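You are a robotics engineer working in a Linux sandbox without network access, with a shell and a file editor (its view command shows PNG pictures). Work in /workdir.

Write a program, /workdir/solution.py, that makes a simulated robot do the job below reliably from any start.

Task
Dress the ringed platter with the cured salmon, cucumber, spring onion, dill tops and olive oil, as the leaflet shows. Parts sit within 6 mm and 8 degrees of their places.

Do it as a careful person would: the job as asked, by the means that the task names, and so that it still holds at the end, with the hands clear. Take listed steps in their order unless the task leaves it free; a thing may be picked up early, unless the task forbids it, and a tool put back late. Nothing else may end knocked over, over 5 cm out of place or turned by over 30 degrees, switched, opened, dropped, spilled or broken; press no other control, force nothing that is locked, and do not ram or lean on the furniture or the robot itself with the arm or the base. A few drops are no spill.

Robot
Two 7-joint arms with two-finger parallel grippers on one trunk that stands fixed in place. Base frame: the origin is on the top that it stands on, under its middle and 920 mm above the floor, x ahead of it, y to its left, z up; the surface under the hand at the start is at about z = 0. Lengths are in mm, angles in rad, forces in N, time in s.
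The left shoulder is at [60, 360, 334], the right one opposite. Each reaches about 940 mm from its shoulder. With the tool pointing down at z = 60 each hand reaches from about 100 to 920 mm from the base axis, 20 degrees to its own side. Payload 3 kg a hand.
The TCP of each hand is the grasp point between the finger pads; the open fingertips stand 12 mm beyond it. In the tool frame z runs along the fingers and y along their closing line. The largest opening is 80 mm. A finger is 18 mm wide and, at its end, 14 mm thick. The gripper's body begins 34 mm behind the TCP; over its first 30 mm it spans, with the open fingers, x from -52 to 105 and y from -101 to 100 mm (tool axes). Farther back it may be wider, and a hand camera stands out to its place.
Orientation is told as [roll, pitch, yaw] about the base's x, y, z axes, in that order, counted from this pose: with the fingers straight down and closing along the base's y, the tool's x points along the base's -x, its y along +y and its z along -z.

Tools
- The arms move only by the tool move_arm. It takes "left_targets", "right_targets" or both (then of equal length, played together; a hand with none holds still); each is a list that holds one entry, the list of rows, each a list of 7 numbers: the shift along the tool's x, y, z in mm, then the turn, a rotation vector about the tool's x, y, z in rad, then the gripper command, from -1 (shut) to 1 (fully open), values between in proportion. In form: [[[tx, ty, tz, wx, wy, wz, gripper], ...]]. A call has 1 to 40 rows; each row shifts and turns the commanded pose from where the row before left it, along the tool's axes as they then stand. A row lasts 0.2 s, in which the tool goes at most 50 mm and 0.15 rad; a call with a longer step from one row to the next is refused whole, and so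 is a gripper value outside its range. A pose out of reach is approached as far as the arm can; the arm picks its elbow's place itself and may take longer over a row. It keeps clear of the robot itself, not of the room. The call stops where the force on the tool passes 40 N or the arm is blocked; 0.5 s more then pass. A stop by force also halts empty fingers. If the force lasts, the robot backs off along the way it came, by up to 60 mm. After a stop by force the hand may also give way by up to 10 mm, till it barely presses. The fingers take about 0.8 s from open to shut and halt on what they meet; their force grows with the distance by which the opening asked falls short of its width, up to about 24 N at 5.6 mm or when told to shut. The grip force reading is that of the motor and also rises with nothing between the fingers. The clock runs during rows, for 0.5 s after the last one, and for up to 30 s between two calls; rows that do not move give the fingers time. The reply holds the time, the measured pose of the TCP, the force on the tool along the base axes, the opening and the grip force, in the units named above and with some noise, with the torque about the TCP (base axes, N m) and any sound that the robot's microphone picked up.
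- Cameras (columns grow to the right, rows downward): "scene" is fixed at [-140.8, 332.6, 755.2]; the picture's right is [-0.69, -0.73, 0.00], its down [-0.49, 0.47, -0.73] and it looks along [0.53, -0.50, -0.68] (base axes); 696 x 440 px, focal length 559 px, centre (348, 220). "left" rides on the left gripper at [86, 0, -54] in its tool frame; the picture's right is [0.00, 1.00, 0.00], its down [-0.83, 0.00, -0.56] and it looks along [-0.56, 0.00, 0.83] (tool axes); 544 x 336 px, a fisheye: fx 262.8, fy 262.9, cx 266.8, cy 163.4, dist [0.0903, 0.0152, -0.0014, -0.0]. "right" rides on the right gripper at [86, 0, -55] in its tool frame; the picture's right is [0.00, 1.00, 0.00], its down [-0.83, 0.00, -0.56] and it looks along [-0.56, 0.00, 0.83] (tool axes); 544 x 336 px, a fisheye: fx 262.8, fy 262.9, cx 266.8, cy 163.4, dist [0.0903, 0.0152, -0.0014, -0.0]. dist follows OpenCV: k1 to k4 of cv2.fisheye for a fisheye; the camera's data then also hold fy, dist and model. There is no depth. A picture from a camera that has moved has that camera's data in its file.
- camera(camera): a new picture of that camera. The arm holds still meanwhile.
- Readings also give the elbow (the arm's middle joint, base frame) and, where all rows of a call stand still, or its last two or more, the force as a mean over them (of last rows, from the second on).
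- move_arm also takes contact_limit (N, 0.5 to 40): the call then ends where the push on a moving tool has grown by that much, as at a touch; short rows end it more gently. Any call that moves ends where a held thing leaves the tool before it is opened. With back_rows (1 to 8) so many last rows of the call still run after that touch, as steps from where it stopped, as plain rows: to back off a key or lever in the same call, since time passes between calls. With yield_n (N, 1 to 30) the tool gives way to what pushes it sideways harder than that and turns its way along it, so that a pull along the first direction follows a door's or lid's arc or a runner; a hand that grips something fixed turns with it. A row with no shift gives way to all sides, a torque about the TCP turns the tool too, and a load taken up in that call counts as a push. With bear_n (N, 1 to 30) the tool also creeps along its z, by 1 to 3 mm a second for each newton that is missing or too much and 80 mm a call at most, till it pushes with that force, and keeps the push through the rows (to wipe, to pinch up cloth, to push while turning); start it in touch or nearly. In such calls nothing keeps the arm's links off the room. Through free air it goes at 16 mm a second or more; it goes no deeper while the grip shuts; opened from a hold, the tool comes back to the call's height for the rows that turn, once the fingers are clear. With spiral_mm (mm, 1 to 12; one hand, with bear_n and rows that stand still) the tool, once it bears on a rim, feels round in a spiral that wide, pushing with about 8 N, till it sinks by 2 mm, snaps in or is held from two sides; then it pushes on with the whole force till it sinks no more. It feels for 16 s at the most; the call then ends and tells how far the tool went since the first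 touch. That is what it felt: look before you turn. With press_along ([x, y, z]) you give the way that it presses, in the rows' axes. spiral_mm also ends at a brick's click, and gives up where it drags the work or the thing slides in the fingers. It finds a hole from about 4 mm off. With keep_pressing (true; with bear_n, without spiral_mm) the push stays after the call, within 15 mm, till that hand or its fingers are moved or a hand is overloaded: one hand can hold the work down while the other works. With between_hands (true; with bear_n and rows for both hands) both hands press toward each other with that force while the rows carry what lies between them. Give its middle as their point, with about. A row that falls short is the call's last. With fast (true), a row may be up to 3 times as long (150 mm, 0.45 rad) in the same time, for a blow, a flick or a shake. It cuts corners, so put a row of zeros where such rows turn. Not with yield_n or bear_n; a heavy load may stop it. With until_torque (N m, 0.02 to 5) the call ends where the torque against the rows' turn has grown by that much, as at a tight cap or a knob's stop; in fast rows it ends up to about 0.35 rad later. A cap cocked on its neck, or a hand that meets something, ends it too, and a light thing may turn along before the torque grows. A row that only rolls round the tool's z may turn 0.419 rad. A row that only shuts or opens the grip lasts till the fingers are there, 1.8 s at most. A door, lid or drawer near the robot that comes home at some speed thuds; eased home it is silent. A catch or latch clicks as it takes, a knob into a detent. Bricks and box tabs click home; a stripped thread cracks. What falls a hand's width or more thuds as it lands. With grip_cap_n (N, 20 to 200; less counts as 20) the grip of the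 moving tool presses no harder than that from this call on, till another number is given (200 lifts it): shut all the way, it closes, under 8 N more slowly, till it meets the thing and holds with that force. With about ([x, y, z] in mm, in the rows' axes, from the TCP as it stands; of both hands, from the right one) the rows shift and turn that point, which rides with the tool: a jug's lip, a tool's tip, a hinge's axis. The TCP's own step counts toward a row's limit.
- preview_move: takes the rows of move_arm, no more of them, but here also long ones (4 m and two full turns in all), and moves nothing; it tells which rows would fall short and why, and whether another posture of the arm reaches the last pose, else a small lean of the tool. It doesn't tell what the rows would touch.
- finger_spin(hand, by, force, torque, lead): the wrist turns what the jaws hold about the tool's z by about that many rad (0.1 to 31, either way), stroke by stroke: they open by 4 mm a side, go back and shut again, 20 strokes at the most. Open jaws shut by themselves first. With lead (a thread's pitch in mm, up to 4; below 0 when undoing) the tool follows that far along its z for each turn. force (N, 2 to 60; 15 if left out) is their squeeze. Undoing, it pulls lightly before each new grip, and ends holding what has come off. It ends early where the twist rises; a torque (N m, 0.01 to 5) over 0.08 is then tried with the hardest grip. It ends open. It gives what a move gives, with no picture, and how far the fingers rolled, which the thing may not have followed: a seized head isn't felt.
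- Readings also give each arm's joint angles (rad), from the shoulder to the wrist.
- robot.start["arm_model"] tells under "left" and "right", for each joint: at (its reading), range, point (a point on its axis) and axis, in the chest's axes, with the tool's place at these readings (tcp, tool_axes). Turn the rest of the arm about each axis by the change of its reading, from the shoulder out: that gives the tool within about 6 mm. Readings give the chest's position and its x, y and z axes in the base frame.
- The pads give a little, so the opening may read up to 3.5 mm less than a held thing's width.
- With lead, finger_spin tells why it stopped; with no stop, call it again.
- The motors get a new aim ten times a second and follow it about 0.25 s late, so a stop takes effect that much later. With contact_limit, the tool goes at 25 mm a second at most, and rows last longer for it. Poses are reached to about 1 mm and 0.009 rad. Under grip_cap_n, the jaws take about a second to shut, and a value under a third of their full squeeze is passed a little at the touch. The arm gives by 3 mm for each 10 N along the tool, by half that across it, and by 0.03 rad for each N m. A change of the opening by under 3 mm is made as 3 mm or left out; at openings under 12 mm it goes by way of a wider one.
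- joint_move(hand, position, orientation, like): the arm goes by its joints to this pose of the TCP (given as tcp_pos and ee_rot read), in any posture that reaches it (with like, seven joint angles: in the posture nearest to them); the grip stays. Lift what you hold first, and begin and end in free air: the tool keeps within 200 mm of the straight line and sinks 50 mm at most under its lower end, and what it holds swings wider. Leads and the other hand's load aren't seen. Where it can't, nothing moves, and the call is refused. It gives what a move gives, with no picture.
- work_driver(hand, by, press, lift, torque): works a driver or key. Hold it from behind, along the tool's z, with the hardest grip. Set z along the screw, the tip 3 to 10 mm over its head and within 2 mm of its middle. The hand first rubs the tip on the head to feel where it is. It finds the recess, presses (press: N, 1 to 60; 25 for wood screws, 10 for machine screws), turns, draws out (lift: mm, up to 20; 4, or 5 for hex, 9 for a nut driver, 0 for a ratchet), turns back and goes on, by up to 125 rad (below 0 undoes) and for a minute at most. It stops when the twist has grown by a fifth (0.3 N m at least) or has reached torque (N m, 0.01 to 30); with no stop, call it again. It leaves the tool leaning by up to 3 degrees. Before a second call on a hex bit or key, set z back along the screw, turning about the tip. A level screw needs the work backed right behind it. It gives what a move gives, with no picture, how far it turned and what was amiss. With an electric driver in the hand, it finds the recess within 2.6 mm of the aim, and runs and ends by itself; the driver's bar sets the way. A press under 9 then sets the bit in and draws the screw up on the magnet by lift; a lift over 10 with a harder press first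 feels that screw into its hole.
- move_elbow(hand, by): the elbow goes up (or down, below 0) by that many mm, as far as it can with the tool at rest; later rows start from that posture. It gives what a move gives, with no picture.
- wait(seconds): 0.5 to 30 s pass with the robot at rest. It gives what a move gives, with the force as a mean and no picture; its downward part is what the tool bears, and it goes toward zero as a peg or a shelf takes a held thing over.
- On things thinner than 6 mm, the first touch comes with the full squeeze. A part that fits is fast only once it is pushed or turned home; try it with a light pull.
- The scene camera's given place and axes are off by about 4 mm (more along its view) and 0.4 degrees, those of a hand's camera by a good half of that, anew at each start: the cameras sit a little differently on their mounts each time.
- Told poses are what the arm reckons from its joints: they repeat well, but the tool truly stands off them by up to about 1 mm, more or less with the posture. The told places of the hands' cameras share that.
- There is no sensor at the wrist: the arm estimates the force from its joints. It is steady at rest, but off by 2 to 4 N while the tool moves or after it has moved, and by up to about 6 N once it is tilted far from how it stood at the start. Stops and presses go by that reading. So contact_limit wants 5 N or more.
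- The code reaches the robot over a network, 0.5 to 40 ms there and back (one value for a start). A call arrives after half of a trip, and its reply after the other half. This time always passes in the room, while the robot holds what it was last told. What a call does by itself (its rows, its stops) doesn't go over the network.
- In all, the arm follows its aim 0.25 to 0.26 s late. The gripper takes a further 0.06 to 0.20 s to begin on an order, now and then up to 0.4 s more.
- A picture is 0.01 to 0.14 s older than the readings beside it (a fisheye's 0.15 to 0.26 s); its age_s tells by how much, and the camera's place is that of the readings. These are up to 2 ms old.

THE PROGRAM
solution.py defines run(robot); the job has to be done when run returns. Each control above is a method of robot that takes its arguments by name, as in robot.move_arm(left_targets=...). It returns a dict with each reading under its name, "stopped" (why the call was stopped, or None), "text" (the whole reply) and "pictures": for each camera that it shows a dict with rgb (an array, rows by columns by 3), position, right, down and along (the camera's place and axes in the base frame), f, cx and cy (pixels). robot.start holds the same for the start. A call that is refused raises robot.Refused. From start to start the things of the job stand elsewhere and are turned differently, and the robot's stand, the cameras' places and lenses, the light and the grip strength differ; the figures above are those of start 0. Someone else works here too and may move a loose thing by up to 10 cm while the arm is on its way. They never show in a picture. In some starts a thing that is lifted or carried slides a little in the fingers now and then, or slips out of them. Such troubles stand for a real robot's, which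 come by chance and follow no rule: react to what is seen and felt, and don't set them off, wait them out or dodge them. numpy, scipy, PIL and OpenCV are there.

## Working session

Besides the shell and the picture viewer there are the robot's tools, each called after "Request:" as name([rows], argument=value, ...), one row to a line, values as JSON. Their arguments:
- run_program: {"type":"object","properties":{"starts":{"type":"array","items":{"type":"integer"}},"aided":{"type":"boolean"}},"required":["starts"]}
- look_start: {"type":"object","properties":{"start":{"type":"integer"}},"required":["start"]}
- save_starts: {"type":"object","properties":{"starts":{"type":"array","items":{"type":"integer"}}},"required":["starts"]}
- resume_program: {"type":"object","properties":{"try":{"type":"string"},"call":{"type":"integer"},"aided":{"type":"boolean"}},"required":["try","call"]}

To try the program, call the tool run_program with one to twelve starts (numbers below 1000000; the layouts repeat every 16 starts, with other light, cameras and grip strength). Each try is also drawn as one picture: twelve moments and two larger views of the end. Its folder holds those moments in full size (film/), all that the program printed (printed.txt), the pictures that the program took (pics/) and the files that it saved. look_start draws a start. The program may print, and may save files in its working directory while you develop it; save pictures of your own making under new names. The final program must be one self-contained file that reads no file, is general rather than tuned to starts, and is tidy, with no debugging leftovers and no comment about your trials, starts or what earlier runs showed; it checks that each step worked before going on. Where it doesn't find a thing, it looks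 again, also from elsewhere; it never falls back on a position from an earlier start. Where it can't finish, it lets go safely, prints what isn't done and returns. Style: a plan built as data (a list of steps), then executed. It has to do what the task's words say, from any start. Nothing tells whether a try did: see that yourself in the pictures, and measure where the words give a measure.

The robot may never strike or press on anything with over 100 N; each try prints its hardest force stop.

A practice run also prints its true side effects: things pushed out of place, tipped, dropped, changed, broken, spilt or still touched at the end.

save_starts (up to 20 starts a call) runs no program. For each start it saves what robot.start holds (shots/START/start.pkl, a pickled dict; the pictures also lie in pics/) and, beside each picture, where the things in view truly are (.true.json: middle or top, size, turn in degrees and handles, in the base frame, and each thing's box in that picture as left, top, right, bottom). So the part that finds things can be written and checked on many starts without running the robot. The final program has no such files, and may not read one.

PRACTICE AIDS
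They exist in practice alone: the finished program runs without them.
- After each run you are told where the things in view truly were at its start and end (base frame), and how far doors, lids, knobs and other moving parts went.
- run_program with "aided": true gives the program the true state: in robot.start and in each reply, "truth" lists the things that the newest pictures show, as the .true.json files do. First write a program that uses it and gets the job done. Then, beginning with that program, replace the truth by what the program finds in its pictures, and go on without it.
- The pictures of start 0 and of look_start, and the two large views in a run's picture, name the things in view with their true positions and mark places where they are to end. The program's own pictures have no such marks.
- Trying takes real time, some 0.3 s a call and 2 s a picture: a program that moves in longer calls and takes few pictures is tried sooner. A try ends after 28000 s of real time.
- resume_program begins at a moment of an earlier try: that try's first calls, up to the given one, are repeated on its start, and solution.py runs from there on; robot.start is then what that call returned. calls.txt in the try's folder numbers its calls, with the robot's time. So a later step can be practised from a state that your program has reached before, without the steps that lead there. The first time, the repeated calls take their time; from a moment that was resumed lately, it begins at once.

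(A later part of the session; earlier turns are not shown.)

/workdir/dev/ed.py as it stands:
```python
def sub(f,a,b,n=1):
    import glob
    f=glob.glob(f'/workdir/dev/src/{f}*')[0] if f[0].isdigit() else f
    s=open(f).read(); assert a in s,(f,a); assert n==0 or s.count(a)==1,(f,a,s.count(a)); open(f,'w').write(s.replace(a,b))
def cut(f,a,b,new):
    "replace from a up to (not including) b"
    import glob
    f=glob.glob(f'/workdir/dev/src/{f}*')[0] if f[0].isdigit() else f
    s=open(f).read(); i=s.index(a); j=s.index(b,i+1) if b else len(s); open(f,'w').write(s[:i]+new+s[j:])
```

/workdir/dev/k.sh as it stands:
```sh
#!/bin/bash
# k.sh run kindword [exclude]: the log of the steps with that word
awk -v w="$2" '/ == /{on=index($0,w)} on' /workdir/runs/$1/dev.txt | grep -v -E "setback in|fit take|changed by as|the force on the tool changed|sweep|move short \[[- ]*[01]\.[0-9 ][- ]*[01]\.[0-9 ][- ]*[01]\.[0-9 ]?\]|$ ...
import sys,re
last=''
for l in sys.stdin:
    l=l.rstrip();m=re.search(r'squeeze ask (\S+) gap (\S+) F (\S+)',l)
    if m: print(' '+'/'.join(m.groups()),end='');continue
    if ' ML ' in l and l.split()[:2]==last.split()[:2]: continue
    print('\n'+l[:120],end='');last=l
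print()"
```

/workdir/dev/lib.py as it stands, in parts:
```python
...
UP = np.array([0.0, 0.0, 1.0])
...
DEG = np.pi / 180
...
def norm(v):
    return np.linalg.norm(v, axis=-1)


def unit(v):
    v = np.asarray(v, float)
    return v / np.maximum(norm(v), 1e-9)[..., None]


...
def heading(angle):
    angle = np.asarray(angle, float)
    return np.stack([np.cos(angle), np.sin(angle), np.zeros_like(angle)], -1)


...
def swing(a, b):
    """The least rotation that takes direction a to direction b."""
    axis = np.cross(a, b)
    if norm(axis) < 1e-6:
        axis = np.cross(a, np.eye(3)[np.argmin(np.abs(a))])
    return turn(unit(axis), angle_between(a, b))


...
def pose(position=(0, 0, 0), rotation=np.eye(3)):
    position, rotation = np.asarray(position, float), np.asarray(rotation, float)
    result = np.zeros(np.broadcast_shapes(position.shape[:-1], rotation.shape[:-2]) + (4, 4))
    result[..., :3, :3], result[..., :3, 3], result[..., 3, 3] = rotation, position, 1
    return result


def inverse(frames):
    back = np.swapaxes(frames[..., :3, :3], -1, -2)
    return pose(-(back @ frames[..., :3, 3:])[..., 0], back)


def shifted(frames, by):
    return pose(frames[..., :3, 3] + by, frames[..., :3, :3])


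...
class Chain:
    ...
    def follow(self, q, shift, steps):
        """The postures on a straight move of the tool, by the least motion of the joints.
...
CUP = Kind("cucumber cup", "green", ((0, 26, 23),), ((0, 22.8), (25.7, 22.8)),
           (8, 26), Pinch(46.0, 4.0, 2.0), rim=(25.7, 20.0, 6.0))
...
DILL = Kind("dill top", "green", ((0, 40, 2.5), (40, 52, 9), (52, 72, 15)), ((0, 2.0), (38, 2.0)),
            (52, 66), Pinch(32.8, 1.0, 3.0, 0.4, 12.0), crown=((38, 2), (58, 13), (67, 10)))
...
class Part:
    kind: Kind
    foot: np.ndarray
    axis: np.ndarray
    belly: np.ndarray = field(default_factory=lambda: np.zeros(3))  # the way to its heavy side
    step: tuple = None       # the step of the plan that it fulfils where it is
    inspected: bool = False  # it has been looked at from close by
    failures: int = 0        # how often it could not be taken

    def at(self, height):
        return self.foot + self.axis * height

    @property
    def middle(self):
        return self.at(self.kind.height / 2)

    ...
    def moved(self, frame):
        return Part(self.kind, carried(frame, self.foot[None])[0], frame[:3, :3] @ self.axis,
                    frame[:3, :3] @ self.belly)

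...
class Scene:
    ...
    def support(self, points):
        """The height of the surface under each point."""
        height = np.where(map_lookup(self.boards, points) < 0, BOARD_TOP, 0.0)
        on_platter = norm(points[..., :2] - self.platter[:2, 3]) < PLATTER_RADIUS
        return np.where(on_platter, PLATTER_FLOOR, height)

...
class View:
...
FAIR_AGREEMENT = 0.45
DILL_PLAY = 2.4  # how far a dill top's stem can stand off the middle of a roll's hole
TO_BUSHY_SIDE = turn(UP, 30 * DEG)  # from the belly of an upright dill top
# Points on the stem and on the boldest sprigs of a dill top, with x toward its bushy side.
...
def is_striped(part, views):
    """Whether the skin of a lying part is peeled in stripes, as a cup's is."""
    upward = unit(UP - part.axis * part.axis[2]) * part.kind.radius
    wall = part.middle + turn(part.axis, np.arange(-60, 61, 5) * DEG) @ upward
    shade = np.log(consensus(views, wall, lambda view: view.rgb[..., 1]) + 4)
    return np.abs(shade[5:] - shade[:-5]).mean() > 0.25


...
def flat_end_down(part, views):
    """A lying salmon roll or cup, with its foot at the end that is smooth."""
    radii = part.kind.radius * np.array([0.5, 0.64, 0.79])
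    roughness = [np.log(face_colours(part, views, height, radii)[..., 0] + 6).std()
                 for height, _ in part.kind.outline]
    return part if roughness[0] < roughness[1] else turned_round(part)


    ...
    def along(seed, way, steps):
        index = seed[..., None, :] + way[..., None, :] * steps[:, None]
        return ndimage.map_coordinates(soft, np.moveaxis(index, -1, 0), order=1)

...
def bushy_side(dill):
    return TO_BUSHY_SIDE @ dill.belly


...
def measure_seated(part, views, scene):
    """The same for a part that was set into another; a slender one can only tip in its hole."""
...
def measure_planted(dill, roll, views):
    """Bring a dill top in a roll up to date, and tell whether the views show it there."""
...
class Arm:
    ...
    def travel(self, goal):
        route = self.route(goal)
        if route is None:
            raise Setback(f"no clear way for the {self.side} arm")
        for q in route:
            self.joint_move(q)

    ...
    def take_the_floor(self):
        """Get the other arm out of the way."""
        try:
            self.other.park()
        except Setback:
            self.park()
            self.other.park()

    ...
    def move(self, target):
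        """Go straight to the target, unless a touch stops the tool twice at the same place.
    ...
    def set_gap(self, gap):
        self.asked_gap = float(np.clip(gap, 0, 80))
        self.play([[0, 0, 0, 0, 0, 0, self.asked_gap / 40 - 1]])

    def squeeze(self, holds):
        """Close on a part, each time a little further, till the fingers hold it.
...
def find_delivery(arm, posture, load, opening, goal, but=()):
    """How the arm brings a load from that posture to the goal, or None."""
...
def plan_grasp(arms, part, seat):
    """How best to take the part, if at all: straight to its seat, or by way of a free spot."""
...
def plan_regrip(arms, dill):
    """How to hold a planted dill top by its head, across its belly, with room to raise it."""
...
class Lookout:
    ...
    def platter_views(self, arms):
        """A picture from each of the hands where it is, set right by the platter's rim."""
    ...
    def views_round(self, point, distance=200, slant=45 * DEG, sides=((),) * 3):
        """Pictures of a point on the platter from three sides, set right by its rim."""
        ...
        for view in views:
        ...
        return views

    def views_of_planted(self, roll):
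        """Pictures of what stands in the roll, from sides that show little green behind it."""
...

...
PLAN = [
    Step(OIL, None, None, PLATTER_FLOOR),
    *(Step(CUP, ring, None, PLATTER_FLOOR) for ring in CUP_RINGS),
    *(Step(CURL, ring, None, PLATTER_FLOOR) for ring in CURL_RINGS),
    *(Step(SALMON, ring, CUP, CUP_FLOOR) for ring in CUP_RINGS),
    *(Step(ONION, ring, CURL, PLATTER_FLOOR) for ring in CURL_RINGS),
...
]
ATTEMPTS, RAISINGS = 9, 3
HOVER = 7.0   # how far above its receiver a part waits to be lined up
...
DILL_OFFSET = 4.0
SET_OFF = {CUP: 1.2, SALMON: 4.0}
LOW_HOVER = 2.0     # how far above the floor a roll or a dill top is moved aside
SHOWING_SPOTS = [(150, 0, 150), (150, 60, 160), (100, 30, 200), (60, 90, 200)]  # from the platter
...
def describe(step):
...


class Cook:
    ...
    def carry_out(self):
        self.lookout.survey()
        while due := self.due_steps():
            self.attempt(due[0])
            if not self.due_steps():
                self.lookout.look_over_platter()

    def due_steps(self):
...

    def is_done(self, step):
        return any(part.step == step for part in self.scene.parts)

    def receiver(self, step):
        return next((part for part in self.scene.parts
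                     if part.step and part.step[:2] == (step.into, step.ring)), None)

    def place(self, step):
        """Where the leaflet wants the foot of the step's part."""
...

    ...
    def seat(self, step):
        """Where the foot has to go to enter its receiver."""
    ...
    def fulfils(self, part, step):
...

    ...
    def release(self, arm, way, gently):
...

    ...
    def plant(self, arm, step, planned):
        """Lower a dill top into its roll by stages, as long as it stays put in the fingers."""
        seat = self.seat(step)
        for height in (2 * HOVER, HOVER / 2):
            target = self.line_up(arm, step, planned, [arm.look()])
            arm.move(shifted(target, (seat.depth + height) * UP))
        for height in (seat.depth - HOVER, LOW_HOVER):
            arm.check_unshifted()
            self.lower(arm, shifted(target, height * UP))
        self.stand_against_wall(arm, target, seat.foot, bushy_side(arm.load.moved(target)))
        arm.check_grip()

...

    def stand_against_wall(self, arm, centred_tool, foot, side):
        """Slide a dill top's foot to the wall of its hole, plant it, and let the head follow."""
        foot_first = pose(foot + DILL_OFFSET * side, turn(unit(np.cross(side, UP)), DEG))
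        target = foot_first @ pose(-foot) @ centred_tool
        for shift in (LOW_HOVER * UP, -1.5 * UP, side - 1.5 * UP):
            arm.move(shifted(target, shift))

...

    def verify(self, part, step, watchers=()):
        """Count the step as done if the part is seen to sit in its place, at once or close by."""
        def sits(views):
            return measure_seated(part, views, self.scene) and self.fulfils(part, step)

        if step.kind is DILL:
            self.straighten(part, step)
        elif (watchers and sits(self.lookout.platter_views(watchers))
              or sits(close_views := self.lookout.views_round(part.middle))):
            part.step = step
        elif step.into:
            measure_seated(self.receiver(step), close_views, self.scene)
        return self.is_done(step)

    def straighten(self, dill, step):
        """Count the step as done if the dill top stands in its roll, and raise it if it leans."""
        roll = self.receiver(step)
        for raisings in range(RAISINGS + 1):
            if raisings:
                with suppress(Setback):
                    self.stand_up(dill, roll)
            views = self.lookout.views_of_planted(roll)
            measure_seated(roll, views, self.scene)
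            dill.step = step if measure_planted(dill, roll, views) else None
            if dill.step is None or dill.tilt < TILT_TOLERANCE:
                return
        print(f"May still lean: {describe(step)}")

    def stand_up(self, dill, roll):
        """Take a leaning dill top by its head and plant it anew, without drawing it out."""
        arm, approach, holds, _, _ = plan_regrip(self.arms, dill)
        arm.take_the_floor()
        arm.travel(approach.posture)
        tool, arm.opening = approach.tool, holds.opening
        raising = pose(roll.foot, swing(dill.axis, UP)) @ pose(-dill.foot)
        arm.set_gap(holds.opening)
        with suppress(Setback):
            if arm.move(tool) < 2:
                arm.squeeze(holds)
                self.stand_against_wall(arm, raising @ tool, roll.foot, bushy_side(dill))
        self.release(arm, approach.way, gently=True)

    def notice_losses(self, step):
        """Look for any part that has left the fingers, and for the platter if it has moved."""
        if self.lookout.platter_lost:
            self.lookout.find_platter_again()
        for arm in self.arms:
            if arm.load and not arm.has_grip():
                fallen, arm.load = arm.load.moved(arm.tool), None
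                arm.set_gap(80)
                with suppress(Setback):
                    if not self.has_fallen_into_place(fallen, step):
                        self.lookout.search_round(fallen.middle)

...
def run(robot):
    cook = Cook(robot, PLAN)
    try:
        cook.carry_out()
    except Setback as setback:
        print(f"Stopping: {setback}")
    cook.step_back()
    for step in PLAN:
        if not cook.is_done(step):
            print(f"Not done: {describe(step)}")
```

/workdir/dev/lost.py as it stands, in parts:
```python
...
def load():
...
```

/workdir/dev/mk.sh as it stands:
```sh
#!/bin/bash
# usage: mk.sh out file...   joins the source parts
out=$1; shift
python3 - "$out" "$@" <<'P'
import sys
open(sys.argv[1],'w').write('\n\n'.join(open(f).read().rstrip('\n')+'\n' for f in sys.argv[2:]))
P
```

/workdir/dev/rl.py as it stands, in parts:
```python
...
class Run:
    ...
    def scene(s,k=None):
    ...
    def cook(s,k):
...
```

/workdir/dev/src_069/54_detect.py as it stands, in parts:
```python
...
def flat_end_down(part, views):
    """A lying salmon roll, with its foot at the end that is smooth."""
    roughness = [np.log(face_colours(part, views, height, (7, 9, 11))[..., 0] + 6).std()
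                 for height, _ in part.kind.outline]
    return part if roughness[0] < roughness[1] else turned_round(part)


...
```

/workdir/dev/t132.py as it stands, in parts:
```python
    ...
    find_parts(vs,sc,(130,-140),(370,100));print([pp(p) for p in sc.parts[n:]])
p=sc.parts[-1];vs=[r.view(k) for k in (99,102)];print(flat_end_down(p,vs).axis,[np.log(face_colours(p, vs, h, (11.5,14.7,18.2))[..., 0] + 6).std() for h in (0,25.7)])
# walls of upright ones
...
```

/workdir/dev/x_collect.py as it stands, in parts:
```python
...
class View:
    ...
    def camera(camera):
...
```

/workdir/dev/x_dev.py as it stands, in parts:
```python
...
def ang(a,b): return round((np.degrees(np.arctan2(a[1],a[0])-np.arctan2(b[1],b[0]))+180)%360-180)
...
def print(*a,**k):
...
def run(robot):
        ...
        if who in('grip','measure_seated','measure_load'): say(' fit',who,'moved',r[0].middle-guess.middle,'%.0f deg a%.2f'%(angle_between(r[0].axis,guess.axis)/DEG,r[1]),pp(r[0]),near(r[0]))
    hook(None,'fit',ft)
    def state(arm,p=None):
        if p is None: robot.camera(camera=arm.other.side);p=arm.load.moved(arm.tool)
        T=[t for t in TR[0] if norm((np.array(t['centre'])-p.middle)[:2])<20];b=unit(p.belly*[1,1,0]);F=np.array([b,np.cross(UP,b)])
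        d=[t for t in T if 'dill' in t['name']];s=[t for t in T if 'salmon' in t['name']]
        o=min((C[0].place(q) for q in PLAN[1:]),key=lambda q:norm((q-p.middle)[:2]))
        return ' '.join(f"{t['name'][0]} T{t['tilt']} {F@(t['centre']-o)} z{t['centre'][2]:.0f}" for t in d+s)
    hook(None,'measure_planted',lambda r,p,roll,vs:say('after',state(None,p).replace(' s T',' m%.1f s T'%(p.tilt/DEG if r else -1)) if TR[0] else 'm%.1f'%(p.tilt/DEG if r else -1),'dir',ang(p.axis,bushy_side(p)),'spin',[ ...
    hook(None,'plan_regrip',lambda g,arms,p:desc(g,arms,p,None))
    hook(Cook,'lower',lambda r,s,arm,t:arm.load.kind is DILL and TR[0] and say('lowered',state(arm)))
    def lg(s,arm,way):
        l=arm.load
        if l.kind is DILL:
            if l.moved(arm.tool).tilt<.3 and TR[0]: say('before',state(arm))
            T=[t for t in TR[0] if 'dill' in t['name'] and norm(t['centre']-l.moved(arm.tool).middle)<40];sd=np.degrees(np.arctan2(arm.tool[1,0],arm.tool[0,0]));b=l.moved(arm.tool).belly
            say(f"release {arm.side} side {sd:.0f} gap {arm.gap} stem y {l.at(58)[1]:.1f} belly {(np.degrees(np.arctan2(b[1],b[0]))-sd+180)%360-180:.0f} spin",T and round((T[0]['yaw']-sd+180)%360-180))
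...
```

```bash
cd /workdir/dev; cat > e.py <<'E'
from ed import *
sub('54','''    radii = part.kind.radius * np.array([0.5, 0.64, 0.79])
''','')
sub('54','height, radii)[..., 0]','height, (7, 9, 11))[..., 0]')
sub('54','.mean() > 0.25\n','.mean() > 0.38\n')
sub('85','''            if not self.due_steps():
                self.lookout''','''            if not self.due_steps():
                self.straighten_dill()
                self.lookout''')
sub('85','self.stand_against_wall(arm, target, seat.foot, bushy_side(arm.load.moved(target)))','self.stand_against_wall(arm, target, step, bushy_side(arm.load.moved(target)))')
cut('85','    def stand_against_wall','        foot_first =','''    def stand_against_wall(self, arm, centred_tool, step, side):
        """Slide a dill top's foot to the wall of its hole, plant it, and let the head follow.

        If that would leave it far from its place, its stem first draws the roll along.
        """
        foot = self.seat(step).foot
        miss = self.place(step) - foot - DILL_OFFSET * side
        if norm(miss) > 3:
            centred_tool, foot = shifted(centred_tool, miss), foot + miss
            arm.move(shifted(centred_tool, DILL_PLAY * unit(miss) + LOW_HOVER * UP))
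''')
sub('54','DILL_PLAY = 2.4  # how far a dill top\'s stem can stand off the middle of a roll\'s hole\n','')
sub('85','''LOW_HOVER = 2.0 ''','''DILL_PLAY = 2.4     # how far the stem can stand off the middle of the hole
LOW_HOVER = 2.0 ''')
sub('54','return TO_BUSHY_SIDE @ dill.belly','return unit(TO_BUSHY_SIDE @ dill.belly * [1, 1, 0])')
cut('85','    def verify','    def notice_losses','''    def verify(self, part, step, watchers=()):
        """Count the step as done if the part is seen to sit in its place, at once or close by.

        A dill top only has to be in its roll; it is straightened at the end.
        """
        def sits(views):
            return measure_seated(part, views, self.scene) and self.fulfils(part, step)

        receiver = self.receiver(step)
        if step.kind is DILL:
            close_views = self.lookout.views_of_planted(receiver)
            measure_seated(receiver, close_views, self.scene)
            part.step = step if measure_planted(part, receiver, close_views) else None
        elif (watchers and sits(self.lookout.platter_views(watchers))
              or sits(close_views := self.lookout.views_round(part.middle))):
            part.step = step
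        elif receiver:
            measure_seated(receiver, close_views, self.scene)
        return self.is_done(step)

    def straighten_dill(self):
        """Raise the dill tops that lean or stand aside. Handling one can shake the others."""
        def planted():
            return [part for part in self.scene.parts
                    if part.kind is DILL and part.step and self.receiver(part.step)]

        unchecked = planted()
        while unchecked:
            dill = unchecked.pop()
            if not self.verify(dill, dill.step) or self.fulfils(dill, dill.step):
                continue
            dill.failures += 1
            if dill.failures <= RAISINGS:
                with suppress(Setback):
                    self.stand_up(dill)
                unchecked = sorted(planted(), key=lambda part: part is dill)

    def stand_up(self, dill):
        """Take a dill top by its head and plant it anew, without drawing it out."""
        arm, approach, holds, _, _ = plan_regrip(self.arms, dill)
        arm.take_the_floor()
        arm.travel(approach.posture)
        tool, arm.opening = approach.tool, holds.opening
        raising = pose(self.seat(dill.step).foot, swing(dill.axis, UP)) @ pose(-dill.foot)
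        arm.set_gap(holds.opening)
        with suppress(Setback):
            if arm.move(tool) < 2:
                arm.squeeze(holds)
                self.stand_against_wall(arm, raising @ tool, dill.step, bushy_side(dill))
        self.release(arm, approach.way, gently=True)

''')
sub('85','''    def is_done(self, step):
        return any(part.step == step for part in self.scene.parts)
''','''    def is_done(self, step):
        return any(part.step == step for part in self.scene.parts)

    def shortcomings(self):
        return [step for step in self.attempts if not any(
            part.step == step and self.fulfils(part, step) for part in self.scene.parts)]
''')
sub('85','''    for step in PLAN:
        if not cook.is_done(step):
            print(f"Not done: {describe(step)}")''','''    for step in cook.shortcomings():
        print("May not sit true:" if cook.is_done(step) else "Not done:", describe(step))''')
sub('85','ATTEMPTS, RAISINGS = 9, 3','ATTEMPTS, RAISINGS = 9, 4')
sub('30','failures: int = 0        # how often it could not be taken','failures: int = 0        # how often it could not be taken, or stood askew')
sub('/workdir/dev/x_dev.py',"'dir',ang(p.axis,bushy_side(p)),","'ring',[i for i in (0,2,4) if norm(C[0].place(PLAN[13+i//2])-roll.foot)<20],'off',min((p.middle-C[0].place(q) for q in PLAN[13:]),key=norm),'roll',min((roll.foot-C[0].place(q) for q in PLAN[13:]),key=norm)[:2],'yaw',ang(bushy_side(p),[1,0]),'dir',ang(p.axis,bushy_side(p)),")
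E
python3 e.py; ./mk.sh lib.py src/*.py; sed -i 's/(11.5,14.7,18.2)/(7,9,11)/' t132.py; export OMP_NUM_THREADS=1; python3 t132.py | sed -n 9p; cat sim.py
```

```text
[-1.   0.1 -0. ] [np.float32(0.2448479), np.float32(0.15802497)]
"kinematic stand-in that runs the whole plan on a mapped scene, without pictures"
import sys,time,pickle,os,glob,lib
from lib import *
np.set_printoptions(precision=1,suppress=True,linewidth=200)
class Fake:
    class Refused(Exception): pass
    def __init__(s,n):
        s.start=pickle.load(open(f'/workdir/shots/{n%16}/start.pkl','rb'));s.d=dict(s.start,stopped=None);s.way=0;s.n=0
        s.C={k:Chain(s.start['arm_model'][k],np.array([0,0,334.])) for k in ('left','right')}
    def put(s,h,q):
        t=s.C[h].tool_pose(q);s.d.update({h+'_tcp_pos':t[:3,3],h+'_ee_rot':Rotation.from_matrix(t[:3,:3]@DOWNWARD).as_euler('xyz'),h+'_joint angles':q});return s.d
    def joint_move(s,hand,position,orientation,like):
        s.n+=1;s.way+=np.abs(np.array(like)-s.d[hand+'_joint angles']).max();return s.put(hand,np.array(like))
    def move_arm(s,contact_limit=None,**k):
        (key,(rows,)),=k.items();h=key.split('_')[0];c=s.C[h];q=np.array(s.d[h+'_joint angles']);t=c.tool_pose(q)
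        for r in rows:
            t=t@pose(r[:3],rotation_matrix(r[3:6]))
            def err(q): d=inverse(t)@c.tool_pose(q);return np.r_[d[:3,3]/1000,rotation_vector(d[:3,:3])]
            for _ in range(2): e=err(q);J=np.array([err(q+1e-5*x)-e for x in np.eye(7)]).T/1e-5;q=q-np.linalg.pinv(J,1e-3)@e
            if c.leeway(q)<0: s.note('joint limit')
        s.d[h+'_finger_gap']=40*(r[6]+1);return s.put(h,q)
    def wait(s,seconds): return s.d
def scene_for(n):
    if os.path.exists(f'/tmp/scene{n}.pkl'):
        d=vars(pickle.load(open(f'/tmp/scene{n}.pkl','rb')));K={k.name:k for k in (OIL,CUP,CURL,SALMON,ONION,DILL)}
        d['parts']=[Part(K[p.kind.name],p.foot,p.axis) for p in d['parts']];d['unknown']=0;return d
def one(n):
    out=[f'== {n}'];rb=Fake(n);rb.note=out.append;lib.print=lambda s:out.append(s) if s not in out[-3:] and 'to be seen' not in s and 'Not done' not in s else 0
    def survey(s): vars(s.scene).update(scene_for(n))
    def inspect(s,p): s.views_of(p.middle,175,32*DEG,[()]*3);p.inspected=True;return p
    class V:
        def __init__(s,a): s.eye=(a.tool@a.mount)[:3,3]
    Lookout.survey,Lookout.inspect,Lookout.sweep=survey,inspect,lambda s:0
    Arm.look=lambda s:V(s);Arm.has_grip=lambda s:True;Arm.squeeze=lambda s,h:s.set_gap(h.pinch.width)
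    lib.fit=lambda g,*a,**k:(g,1);lib.is_gone=lambda *a:False;lib.register=lib.centre_on_top=lambda *a:True
    def verify(s,p,step,*a): p.step=step;return True
    Cook.verify=verify;lib.measure_seated=lambda *a:True
    if not hasattr(Cook,'pw'): Cook.pw,Cook.co=Cook.post_watcher,Cook.attempt
    W=[];T=[]
    def pw(s,arm,d,point,*a):
        r=s.pw(arm,d,point,*a);e=V(arm.other).eye-point;W.append(f"{norm(e):.0f}/{angle_between(e,UP)/DEG:.0f}/{angle_between(e*[1,1,0],(V(arm).eye-point)*[1,1,0])/DEG:.0f}");return r
    def co(s,step): t=time.time();k=rb.n;s.co(step);T.append(f'{time.time()-t:.0f}s{rb.n-k}')
    Cook.post_watcher,Cook.attempt=pw,co
    if not hasattr(lib,'pg'): lib.pg=lib.plan_grasp
    def pg(arms,p,seat):
        g=lib.pg(arms,p,seat)
        if g.goal is not seat: out.append(f'  stopover {p.kind.name} {p.middle} {p.axis} {g.arm.side} {g.cost:.1f} w{g.holds.pinch.width}')
        return g
    lib.plan_grasp=pg;lib.ATTEMPTS=2
    for f in EXTRAS: f(locals())
    run(rb);out+=[' '.join(W),' '.join(T)+f' way {rb.way:.0f}'];return '\n'.join(out[:12]+out[12:][-2:])
EXTRAS=[]
if __name__=='__main__':
    from multiprocessing import Pool
    for r in Pool(2).imap(one,[int(a) for a in sys.argv[1:]] or [16,18,19,22,23,24,25,27,28,30]): print(r,flush=True)
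```

```bash
cd /workdir/dev; sed -i 's/lib.register=lib.centre_on_top=lambda \*a:True/lib.register=lib.centre_on_top=lib.agreeing_edges=lambda *a:True/' sim.py; cat > t133.py <<'E'
from rl import *
import time
from multiprocessing import Pool
r=Run('069_start260')
def one(a):
    pos,yaw=a
    c=r.cook(100);sc=c.scene;sc.parts=[p for p in sc.parts if norm(p.middle-(250,-20,20))>40];ax=heading(yaw*DEG)
    p=Part(CUP,np.array(pos)-13*ax,ax);sc.parts.append(p);t=time.time();seat=c.seat(PLAN[3]);out=f'{pos} {yaw}: '
    for _ in range(4):
        g=plan_grasp(c.arms,p,seat)
        if not g: out+='none';break
        out+=f"{g.arm.side} {getattr(g.goal,'standing','seat')} w{g.holds.pinch.width} {g.cost:.1f}"
        if g.goal is seat: break
        l=p.moved(inverse(g.approach.tool));sc.parts.remove(p);d=find_delivery(g.arm,g.approach.posture,l,g.holds.opening,g.goal);p=l.moved(d.tool);out+=f' t{p.tilt/DEG:.0f} -> '
        if g.goal.standing: p=Part(CUP,np.r_[p.middle[:2],sc.support(p.middle[None])[0]],UP)
        sc.parts.append(p)
    return out+f' {time.time()-t:.0f}s'
with Pool(2) as P:
    for o in P.imap(one,[((243,-17.5,22.8),174),((243,-17.5,22.8),-6),((250,-260,22.8),0),((250,-260,22.8),90),((250,-260,22.8),180),((480,-250,22.8),180),((480,-250,22.8),0),((300,-170,31.8),40),((300,-170,31.8),220)]): print(o,flush=True)
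E
export OMP_NUM_THREADS=1; python3 t133.py; ls /tmp/scene*.pkl; time python3 sim.py 22 16
```

```text
(243, -17.5, 22.8) 174: right False w46.0 5.7 t90 -> right seat w46.0 3.3 14s
(243, -17.5, 22.8) -6: left True w46.0 11.7 t21 -> right seat w46.0 0.0 5s
(250, -260, 22.8) 0: right seat w46.0 5.5 1s
(250, -260, 22.8) 90: left True w46.0 8.8 t15 -> right seat w46.0 0.9 7s
(250, -260, 22.8) 180: right False w46.0 5.9 t90 -> right seat w46.0 3.3 6s
(480, -250, 22.8) 180: right seat w46.0 4.2 1s
(480, -250, 22.8) 0: right True w46.0 10.8 t21 -> right seat w46.0 0.0 5s
(300, -170, 31.8) 40: left True w46.0 11.4 t21 -> right seat w46.0 0.0 6s
(300, -170, 31.8) 220: right seat w46.0 7.7 10s
/tmp/scene16.pkl
/tmp/scene18.pkl
/tmp/scene19.pkl
/tmp/scene22.pkl
/tmp/scene23.pkl
/tmp/scene24.pkl
/tmp/scene25.pkl
/tmp/scene27.pkl
/tmp/scene28.pkl
/tmp/scene30.pklmultiprocessing.pool.RemoteTraceback: 
"""
Traceback (most recent call last):
  File "/workdir/dev/sim.py", line 51, in one
    run(rb);out+=[' '.join(W),' '.join(T)+f' way {rb.way:.0f}'];return '\n'.join(out[:12]+out[12:][-2:])
    ~~~^^^^
  File "/workdir/dev/lib.py", line 2670, in run
    print("May not sit true:" if cook.is_done(step) else "Not done:", describe(step))
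    ~~~~~^^^^^^^^^^^^^^^^^^^^^^^^^^^^^^^^^^^^^^^^^^^^^^^^^^^^^^^^^^^^^^^^^^^^^^^^^^^^
TypeError: one.<locals>.<lambda>() takes 1 positional argument but 2 were given
"""

The above exception was the direct cause of the following exception:

Traceback (most recent call last):
  File "/workdir/dev/sim.py", line 55, in <module>
    for r in Pool(2).imap(one,[int(a) for a in sys.argv[1:]] or [16,18,19,22,23,24,25,27,28,30]): print(r,flush=True)
             ~~~~~~~~~~~~^^^^^^^^^^^^^^^^^^^^^^^^^^^^^^^^^^^^^^^^^^^^^^^^^^^^^^^^^^^^^^^^^^^^^^^
TypeError: one.<locals>.<lambda>() takes 1 positional argument but 2 were given

real	1m10.892s
user	2m13.308s
sys	0m2.837s
```

```bash
cd /workdir/dev; sed -i "s/lib.print=lambda s:out.append(s) if s not in/lib.print=lambda s,*a:out.append(s+str(a)) if s not in/" sim.py; awk '$2>264 && $2<272' ../runs/069_start260/calls.txt; cat > x_cup.py <<'E'
def EXTRA(env): del PLAN[4:]
E
./mk.sh ../solution.py src/*.py x_dev.py x_cup.py
```

```text
188 264.6 s wait
189 265.6 s wait
190 265.6 s camera
191 266.6 s wait
192 267.6 s wait
193 267.6 s camera
194 268.8 s move_arm
195 270.3 s joint_move
196 271.3 s wait
197 271.3 s camera
```

Request:
resume_program(try="069_start260", call=197, aided=true)

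```text
start 260: the program crashed; ended at 271 s after 0 calls; force stops 0; side effects: none; picture: runs/070_start260/film.png
truly, at the start (base frame, mm): ringed platter middle [350.0, -120.0, 7.0], turned -90.0 degrees; cucumber cup middle [212.0, 159.0, 21.0], turned -90.0 degrees; salmon roll middle [172.0, -257.0, 15.0], turned -176.0 degrees; dill top middle [630.0, 136.0, 6.0], turned -85.0 degrees; cucumber ribbon curl middle [379.0, 67.0, 14.0], turned -179.0 degrees; spring onion brush middle [495.0, 138.0, 37.0], turned -90.0 degrees; cucumber cup middle [212.0, 95.0, 21.0], turned -65.0 degrees; salmon roll middle [184.0, -403.0, 15.0], turned 93.0 degrees; dill top middle [518.0, -60.0, 6.0], turned 107.0 degrees; cucumber ribbon curl middle [189.0, -140.0, 14.0], turned -68.0 degrees; spring onion brush middle [495.0, 74.0, 37.0], turned -90.0 degrees; cucumber cup middle [183.0, 3.0, 21.0], turned -160.0 degrees; salmon roll middle [271.0, -439.0, 15.0], turned 116.0 degrees; dill top middle [442.0, 192.0, 6.0], turned -34.0 degrees; cucumber ribbon curl middle [311.0, 50.0, 20.0], turned -58.0 degrees; spring onion brush middle [495.0, 10.0, 37.0], turned -90.0 degrees
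truly, at the end (base frame, mm): ringed platter middle [350.0, -120.0, 7.0], turned -90.0 degrees; cucumber cup middle [212.0, 159.0, 21.0], turned -90.0 degrees; salmon roll middle [172.0, -257.0, 15.0], turned -176.0 degrees; dill top middle [630.0, 136.0, 6.0], turned -85.0 degrees; cucumber ribbon curl middle [379.0, 67.0, 14.0], turned -179.0 degrees; spring onion brush middle [495.0, 138.0, 37.0], turned -90.0 degrees; cucumber cup middle [212.0, 95.0, 21.0], turned -65.0 degrees; dill top middle [518.0, -60.0, 6.0], turned 107.0 degrees; cucumber ribbon curl middle [189.0, -140.0, 14.0], turned -68.0 degrees; spring onion brush middle [495.0, 74.0, 37.0], turned -90.0 degrees; cucumber cup middle [242.0, -19.0, 23.0], turned 84.0 degrees; dill top middle [442.0, 192.0, 6.0], turned -34.0 degrees; cucumber ribbon curl middle [311.0, 50.0, 20.0], turned -58.0 degrees; spring onion brush middle [495.0, 10.0, 37.0], turned -90.0 degrees; olive oil dish middle [352.0, -119.0, 23.0], turned -79.0 degrees; leaflet middle [664.0, -140.0, 133.0], turned -90.0 degrees
   try: _run(robot)
         ~~~~^^^^^^^
  File "solution.py", line 2663, in run
    cook = Cook(robot, PLAN)
  File "solution.py", line 2689, in g
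    try: r=f(*a,**k)
           ~^^^^^^^^
  File "solution.py", line 2247, in __init__
    self.arms = right, left = [Arm(robot, side, self.scene) for side in ("right", "left")]
                               ~~~^^^^^^^^^^^^^^^^^^^^^^^^^
  File "solution.py", line 1377, in __init__
    self.fixtures = np.vstack([MAST, [*start["pictures"]["scene"]["position"], 25]])
                                       ~~~~~~~~~~~~~~~~~^^^^^^^^^
KeyError: 'scene'

Traceback (most recent call last):
  File "solution.py", line 2751, in run
    sc=dict(vars(C[0].scene));sc['parts']=[raw(p) for p in sc['parts']]
                 ~^^^
IndexError: list index out of range
```

```bash
cd /workdir/dev; cat > x_cup.py <<'E'
def EXTRA(env):
    del PLAN[4:];rb=env['robot']
    for c in ('scene','left','right'): rb.start['pictures'][c]=rb.camera(camera=c)['pictures'][c]
E
./mk.sh ../solution.py src/*.py x_dev.py x_cup.py
```

```text
(no output)
```

Request:
resume_program(try="069_start260", call=197, aided=true)

```text
start 260: the program ran to its end; ended at 785 s after 351 calls; force stops 0; side effects: none; picture: runs/071_start260/film.png
truly, at the start (base frame, mm): ringed platter middle [350.0, -120.0, 7.0], turned -90.0 degrees; cucumber cup middle [212.0, 159.0, 21.0], turned -90.0 degrees; salmon roll middle [172.0, -257.0, 15.0], turned -176.0 degrees; dill top middle [630.0, 136.0, 6.0], turned -85.0 degrees; cucumber ribbon curl middle [379.0, 67.0, 14.0], turned -179.0 degrees; spring onion brush middle [495.0, 138.0, 37.0], turned -90.0 degrees; cucumber cup middle [212.0, 95.0, 21.0], turned -65.0 degrees; salmon roll middle [184.0, -403.0, 15.0], turned 93.0 degrees; dill top middle [518.0, -60.0, 6.0], turned 107.0 degrees; cucumber ribbon curl middle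 [189.0, -140.0, 14.0], turned -68.0 degrees; spring onion brush middle [495.0, 74.0, 37.0], turned -90.0 degrees; cucumber cup middle [183.0, 3.0, 21.0], turned -160.0 degrees; salmon roll middle [271.0, -439.0, 15.0], turned 116.0 degrees; dill top middle [442.0, 192.0, 6.0], turned -34.0 degrees; cucumber ribbon curl middle [311.0, 50.0, 20.0], turned -58.0 degrees; spring onion brush middle [495.0, 10.0, 37.0], turned -90.0 degrees
truly, at the end (base frame, mm): ringed platter middle [350.0, -120.0, 7.0], turned -90.0 degrees; cucumber cup middle [317.0, -179.0, 22.0], turned -157.0 degrees; salmon roll middle [172.0, -257.0, 15.0], turned -176.0 degrees; dill top middle [630.0, 136.0, 6.0], turned -85.0 degrees; cucumber ribbon curl middle [379.0, 67.0, 14.0], turned -179.0 degrees; spring onion brush middle [495.0, 138.0, 37.0], turned -90.0 degrees; cucumber cup middle [318.0, -60.0, 22.0], turned -127.0 degrees; salmon roll middle [184.0, -403.0, 15.0], turned 93.0 degrees; dill top middle [518.0, -60.0, 6.0], turned 107.0 degrees; cucumber ribbon curl middle [189.0, -140.0, 14.0], turned -68.0 degrees; spring onion brush middle [495.0, 74.0, 37.0], turned -90.0 degrees; cucumber cup middle [419.0, -119.0, 22.0], turned 175.0 degrees; salmon roll middle [271.0, -439.0, 15.0], turned 116.0 degrees; dill top middle [442.0, 192.0, 6.0], turned -34.0 degrees; cucumber ribbon curl middle [311.0, 50.0, 20.0], turned -58.0 degrees; spring onion brush middle [495.0, 10.0, 37.0], turned -90.0 degrees
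88 views 525 s
```

```bash
cd /workdir/dev; ./k.sh 071_start260 "the" | head -40
```

```text
v22 == the olive oil dish on the middle ring
v25 MS [0.1 -1. -0. ] 0 deg a0.64 dish [352.5 -117.8 22.5] t0
v25 == the cucumber cup on ring 1
v30 inspect cup [242.3 -17.5 22.8] t90 | err [0.3 1.5 -0.2] T90
v30 plan right StopoverFalse cost 5.7 lean -5 axis 90 h 16 off 0 w 46.0
v31 fit grip moved [0.4 0.1 0. ] 0 deg a0.80 cup [242.7 -17.4 22.8] t90 | err [0.7 1.6 -0.2] T90 42.0/44.2/13.6
v36 inspect cup [461.6 -385.2 22.8] t90 | err [0.6 0.8 -0.2] T90
v36 plan right Seat cost 3.5 lean 54 axis -36 h 24 off 0 w 46.0
v37 fit grip moved [-0.2 0.7 0. ] 0 deg a0.91 cup [461.5 -384.5 22.8] t90 | err [0.5 1.5 -0.2] T90 42.0/43.8/6.5
v39 ML [-0.8 -0.2 0.1] 0 deg a0.86 cup [418.9 -118.8 77.2] t0 | err [-0.1 0.2 0.2] T0
v41 ML [-0. -0.1 -0.4] 0 deg a0.83 cup [420.1 -119.6 32.7] t0 | err [1.1 0.4 -0.3] T0
v43 MS [-0. 0.2 -0. ] 0 deg a0.83 cup [420. -118.5 22.8] t0 | err [1. 0.5 0.8] T0
v43 == the cucumber cup on ring 3
v46 inspect cup [211.8 95.7 21. ] t0 | err [-0.2 0.7 -0. ] T0
v46 plan right Seat cost 0.0 lean -0 axis -0 h 21 off 0 w 46.0
v47 fit grip moved [0. 0.9 0. ] 0 deg a0.78 cup [211.9 96.6 21. ] t0 | err [-0.1 1.6 -0. ] T0 42.0/44.2/14.5
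v49 ML [0.1 0.6 0.7] 0 deg a0.83 cup [317.6 -60. 78. ] t0 | err [0.6 0. 1. ] T0
v51 ML [0.6 0.5 0.2] 0 deg a0.71 cup [318.3 -59.8 32.7] t0 | err [1.3 0.2 -0.3] T0
v53 MS [-0.3 0.8 0. ] 0 deg a0.67 cup [318.3 -58.9 22.3] t0 | err [0.3 1.1 0.3] T0
v53 == the cucumber cup on ring 5
v66 inspect curl [379.9 68.5 13.5] t0 | err [0.9 1.5 -0.5] T0
v69 inspect curl [311.7 51.3 19.5] t20 | err [0.7 1.3 -0.5] T21
v72 inspect curl [188.4 -138.8 13.5] t0 | err [-0.6 1.2 -0.5] T0
v75 inspect cup [211.7 160. 21. ] t0 | err [-0.3 1. 0. ] T0
v78 inspect cup [212.1 159.9 21. ] t0 | err [0.1 0.9 0. ] T0
v78 plan right Seat cost 0.0 lean 0 axis 0 h 21 off 0 w 46.0
v79 fit grip moved [-0.4 0.7 0. ] 0 deg a0.87 cup [211.8 160.7 21. ] t0 | err [-0.2 1.7 0. ] T0 42.0/44.8/14.0
v81 ML [-0.9 -0.7 -1.2] 0 deg a0.70 cup [317.2 -178.8 76.4] t0 | err [0.2 0.2 1.4] T0
v83 ML [-0.4 -0.6 -1.6] 0 deg a0.87 cup [317.5 -178.6 31.1] t0 | err [0.5 0.4 0.1] T0
v85 MS [-1.2 -1.2 -0. ] 0 deg a0.73 cup [317.2 -178.8 23.9] t0 | err [0.2 0.2 1.9] T0
v88 PRINT 88 views 525 s
```

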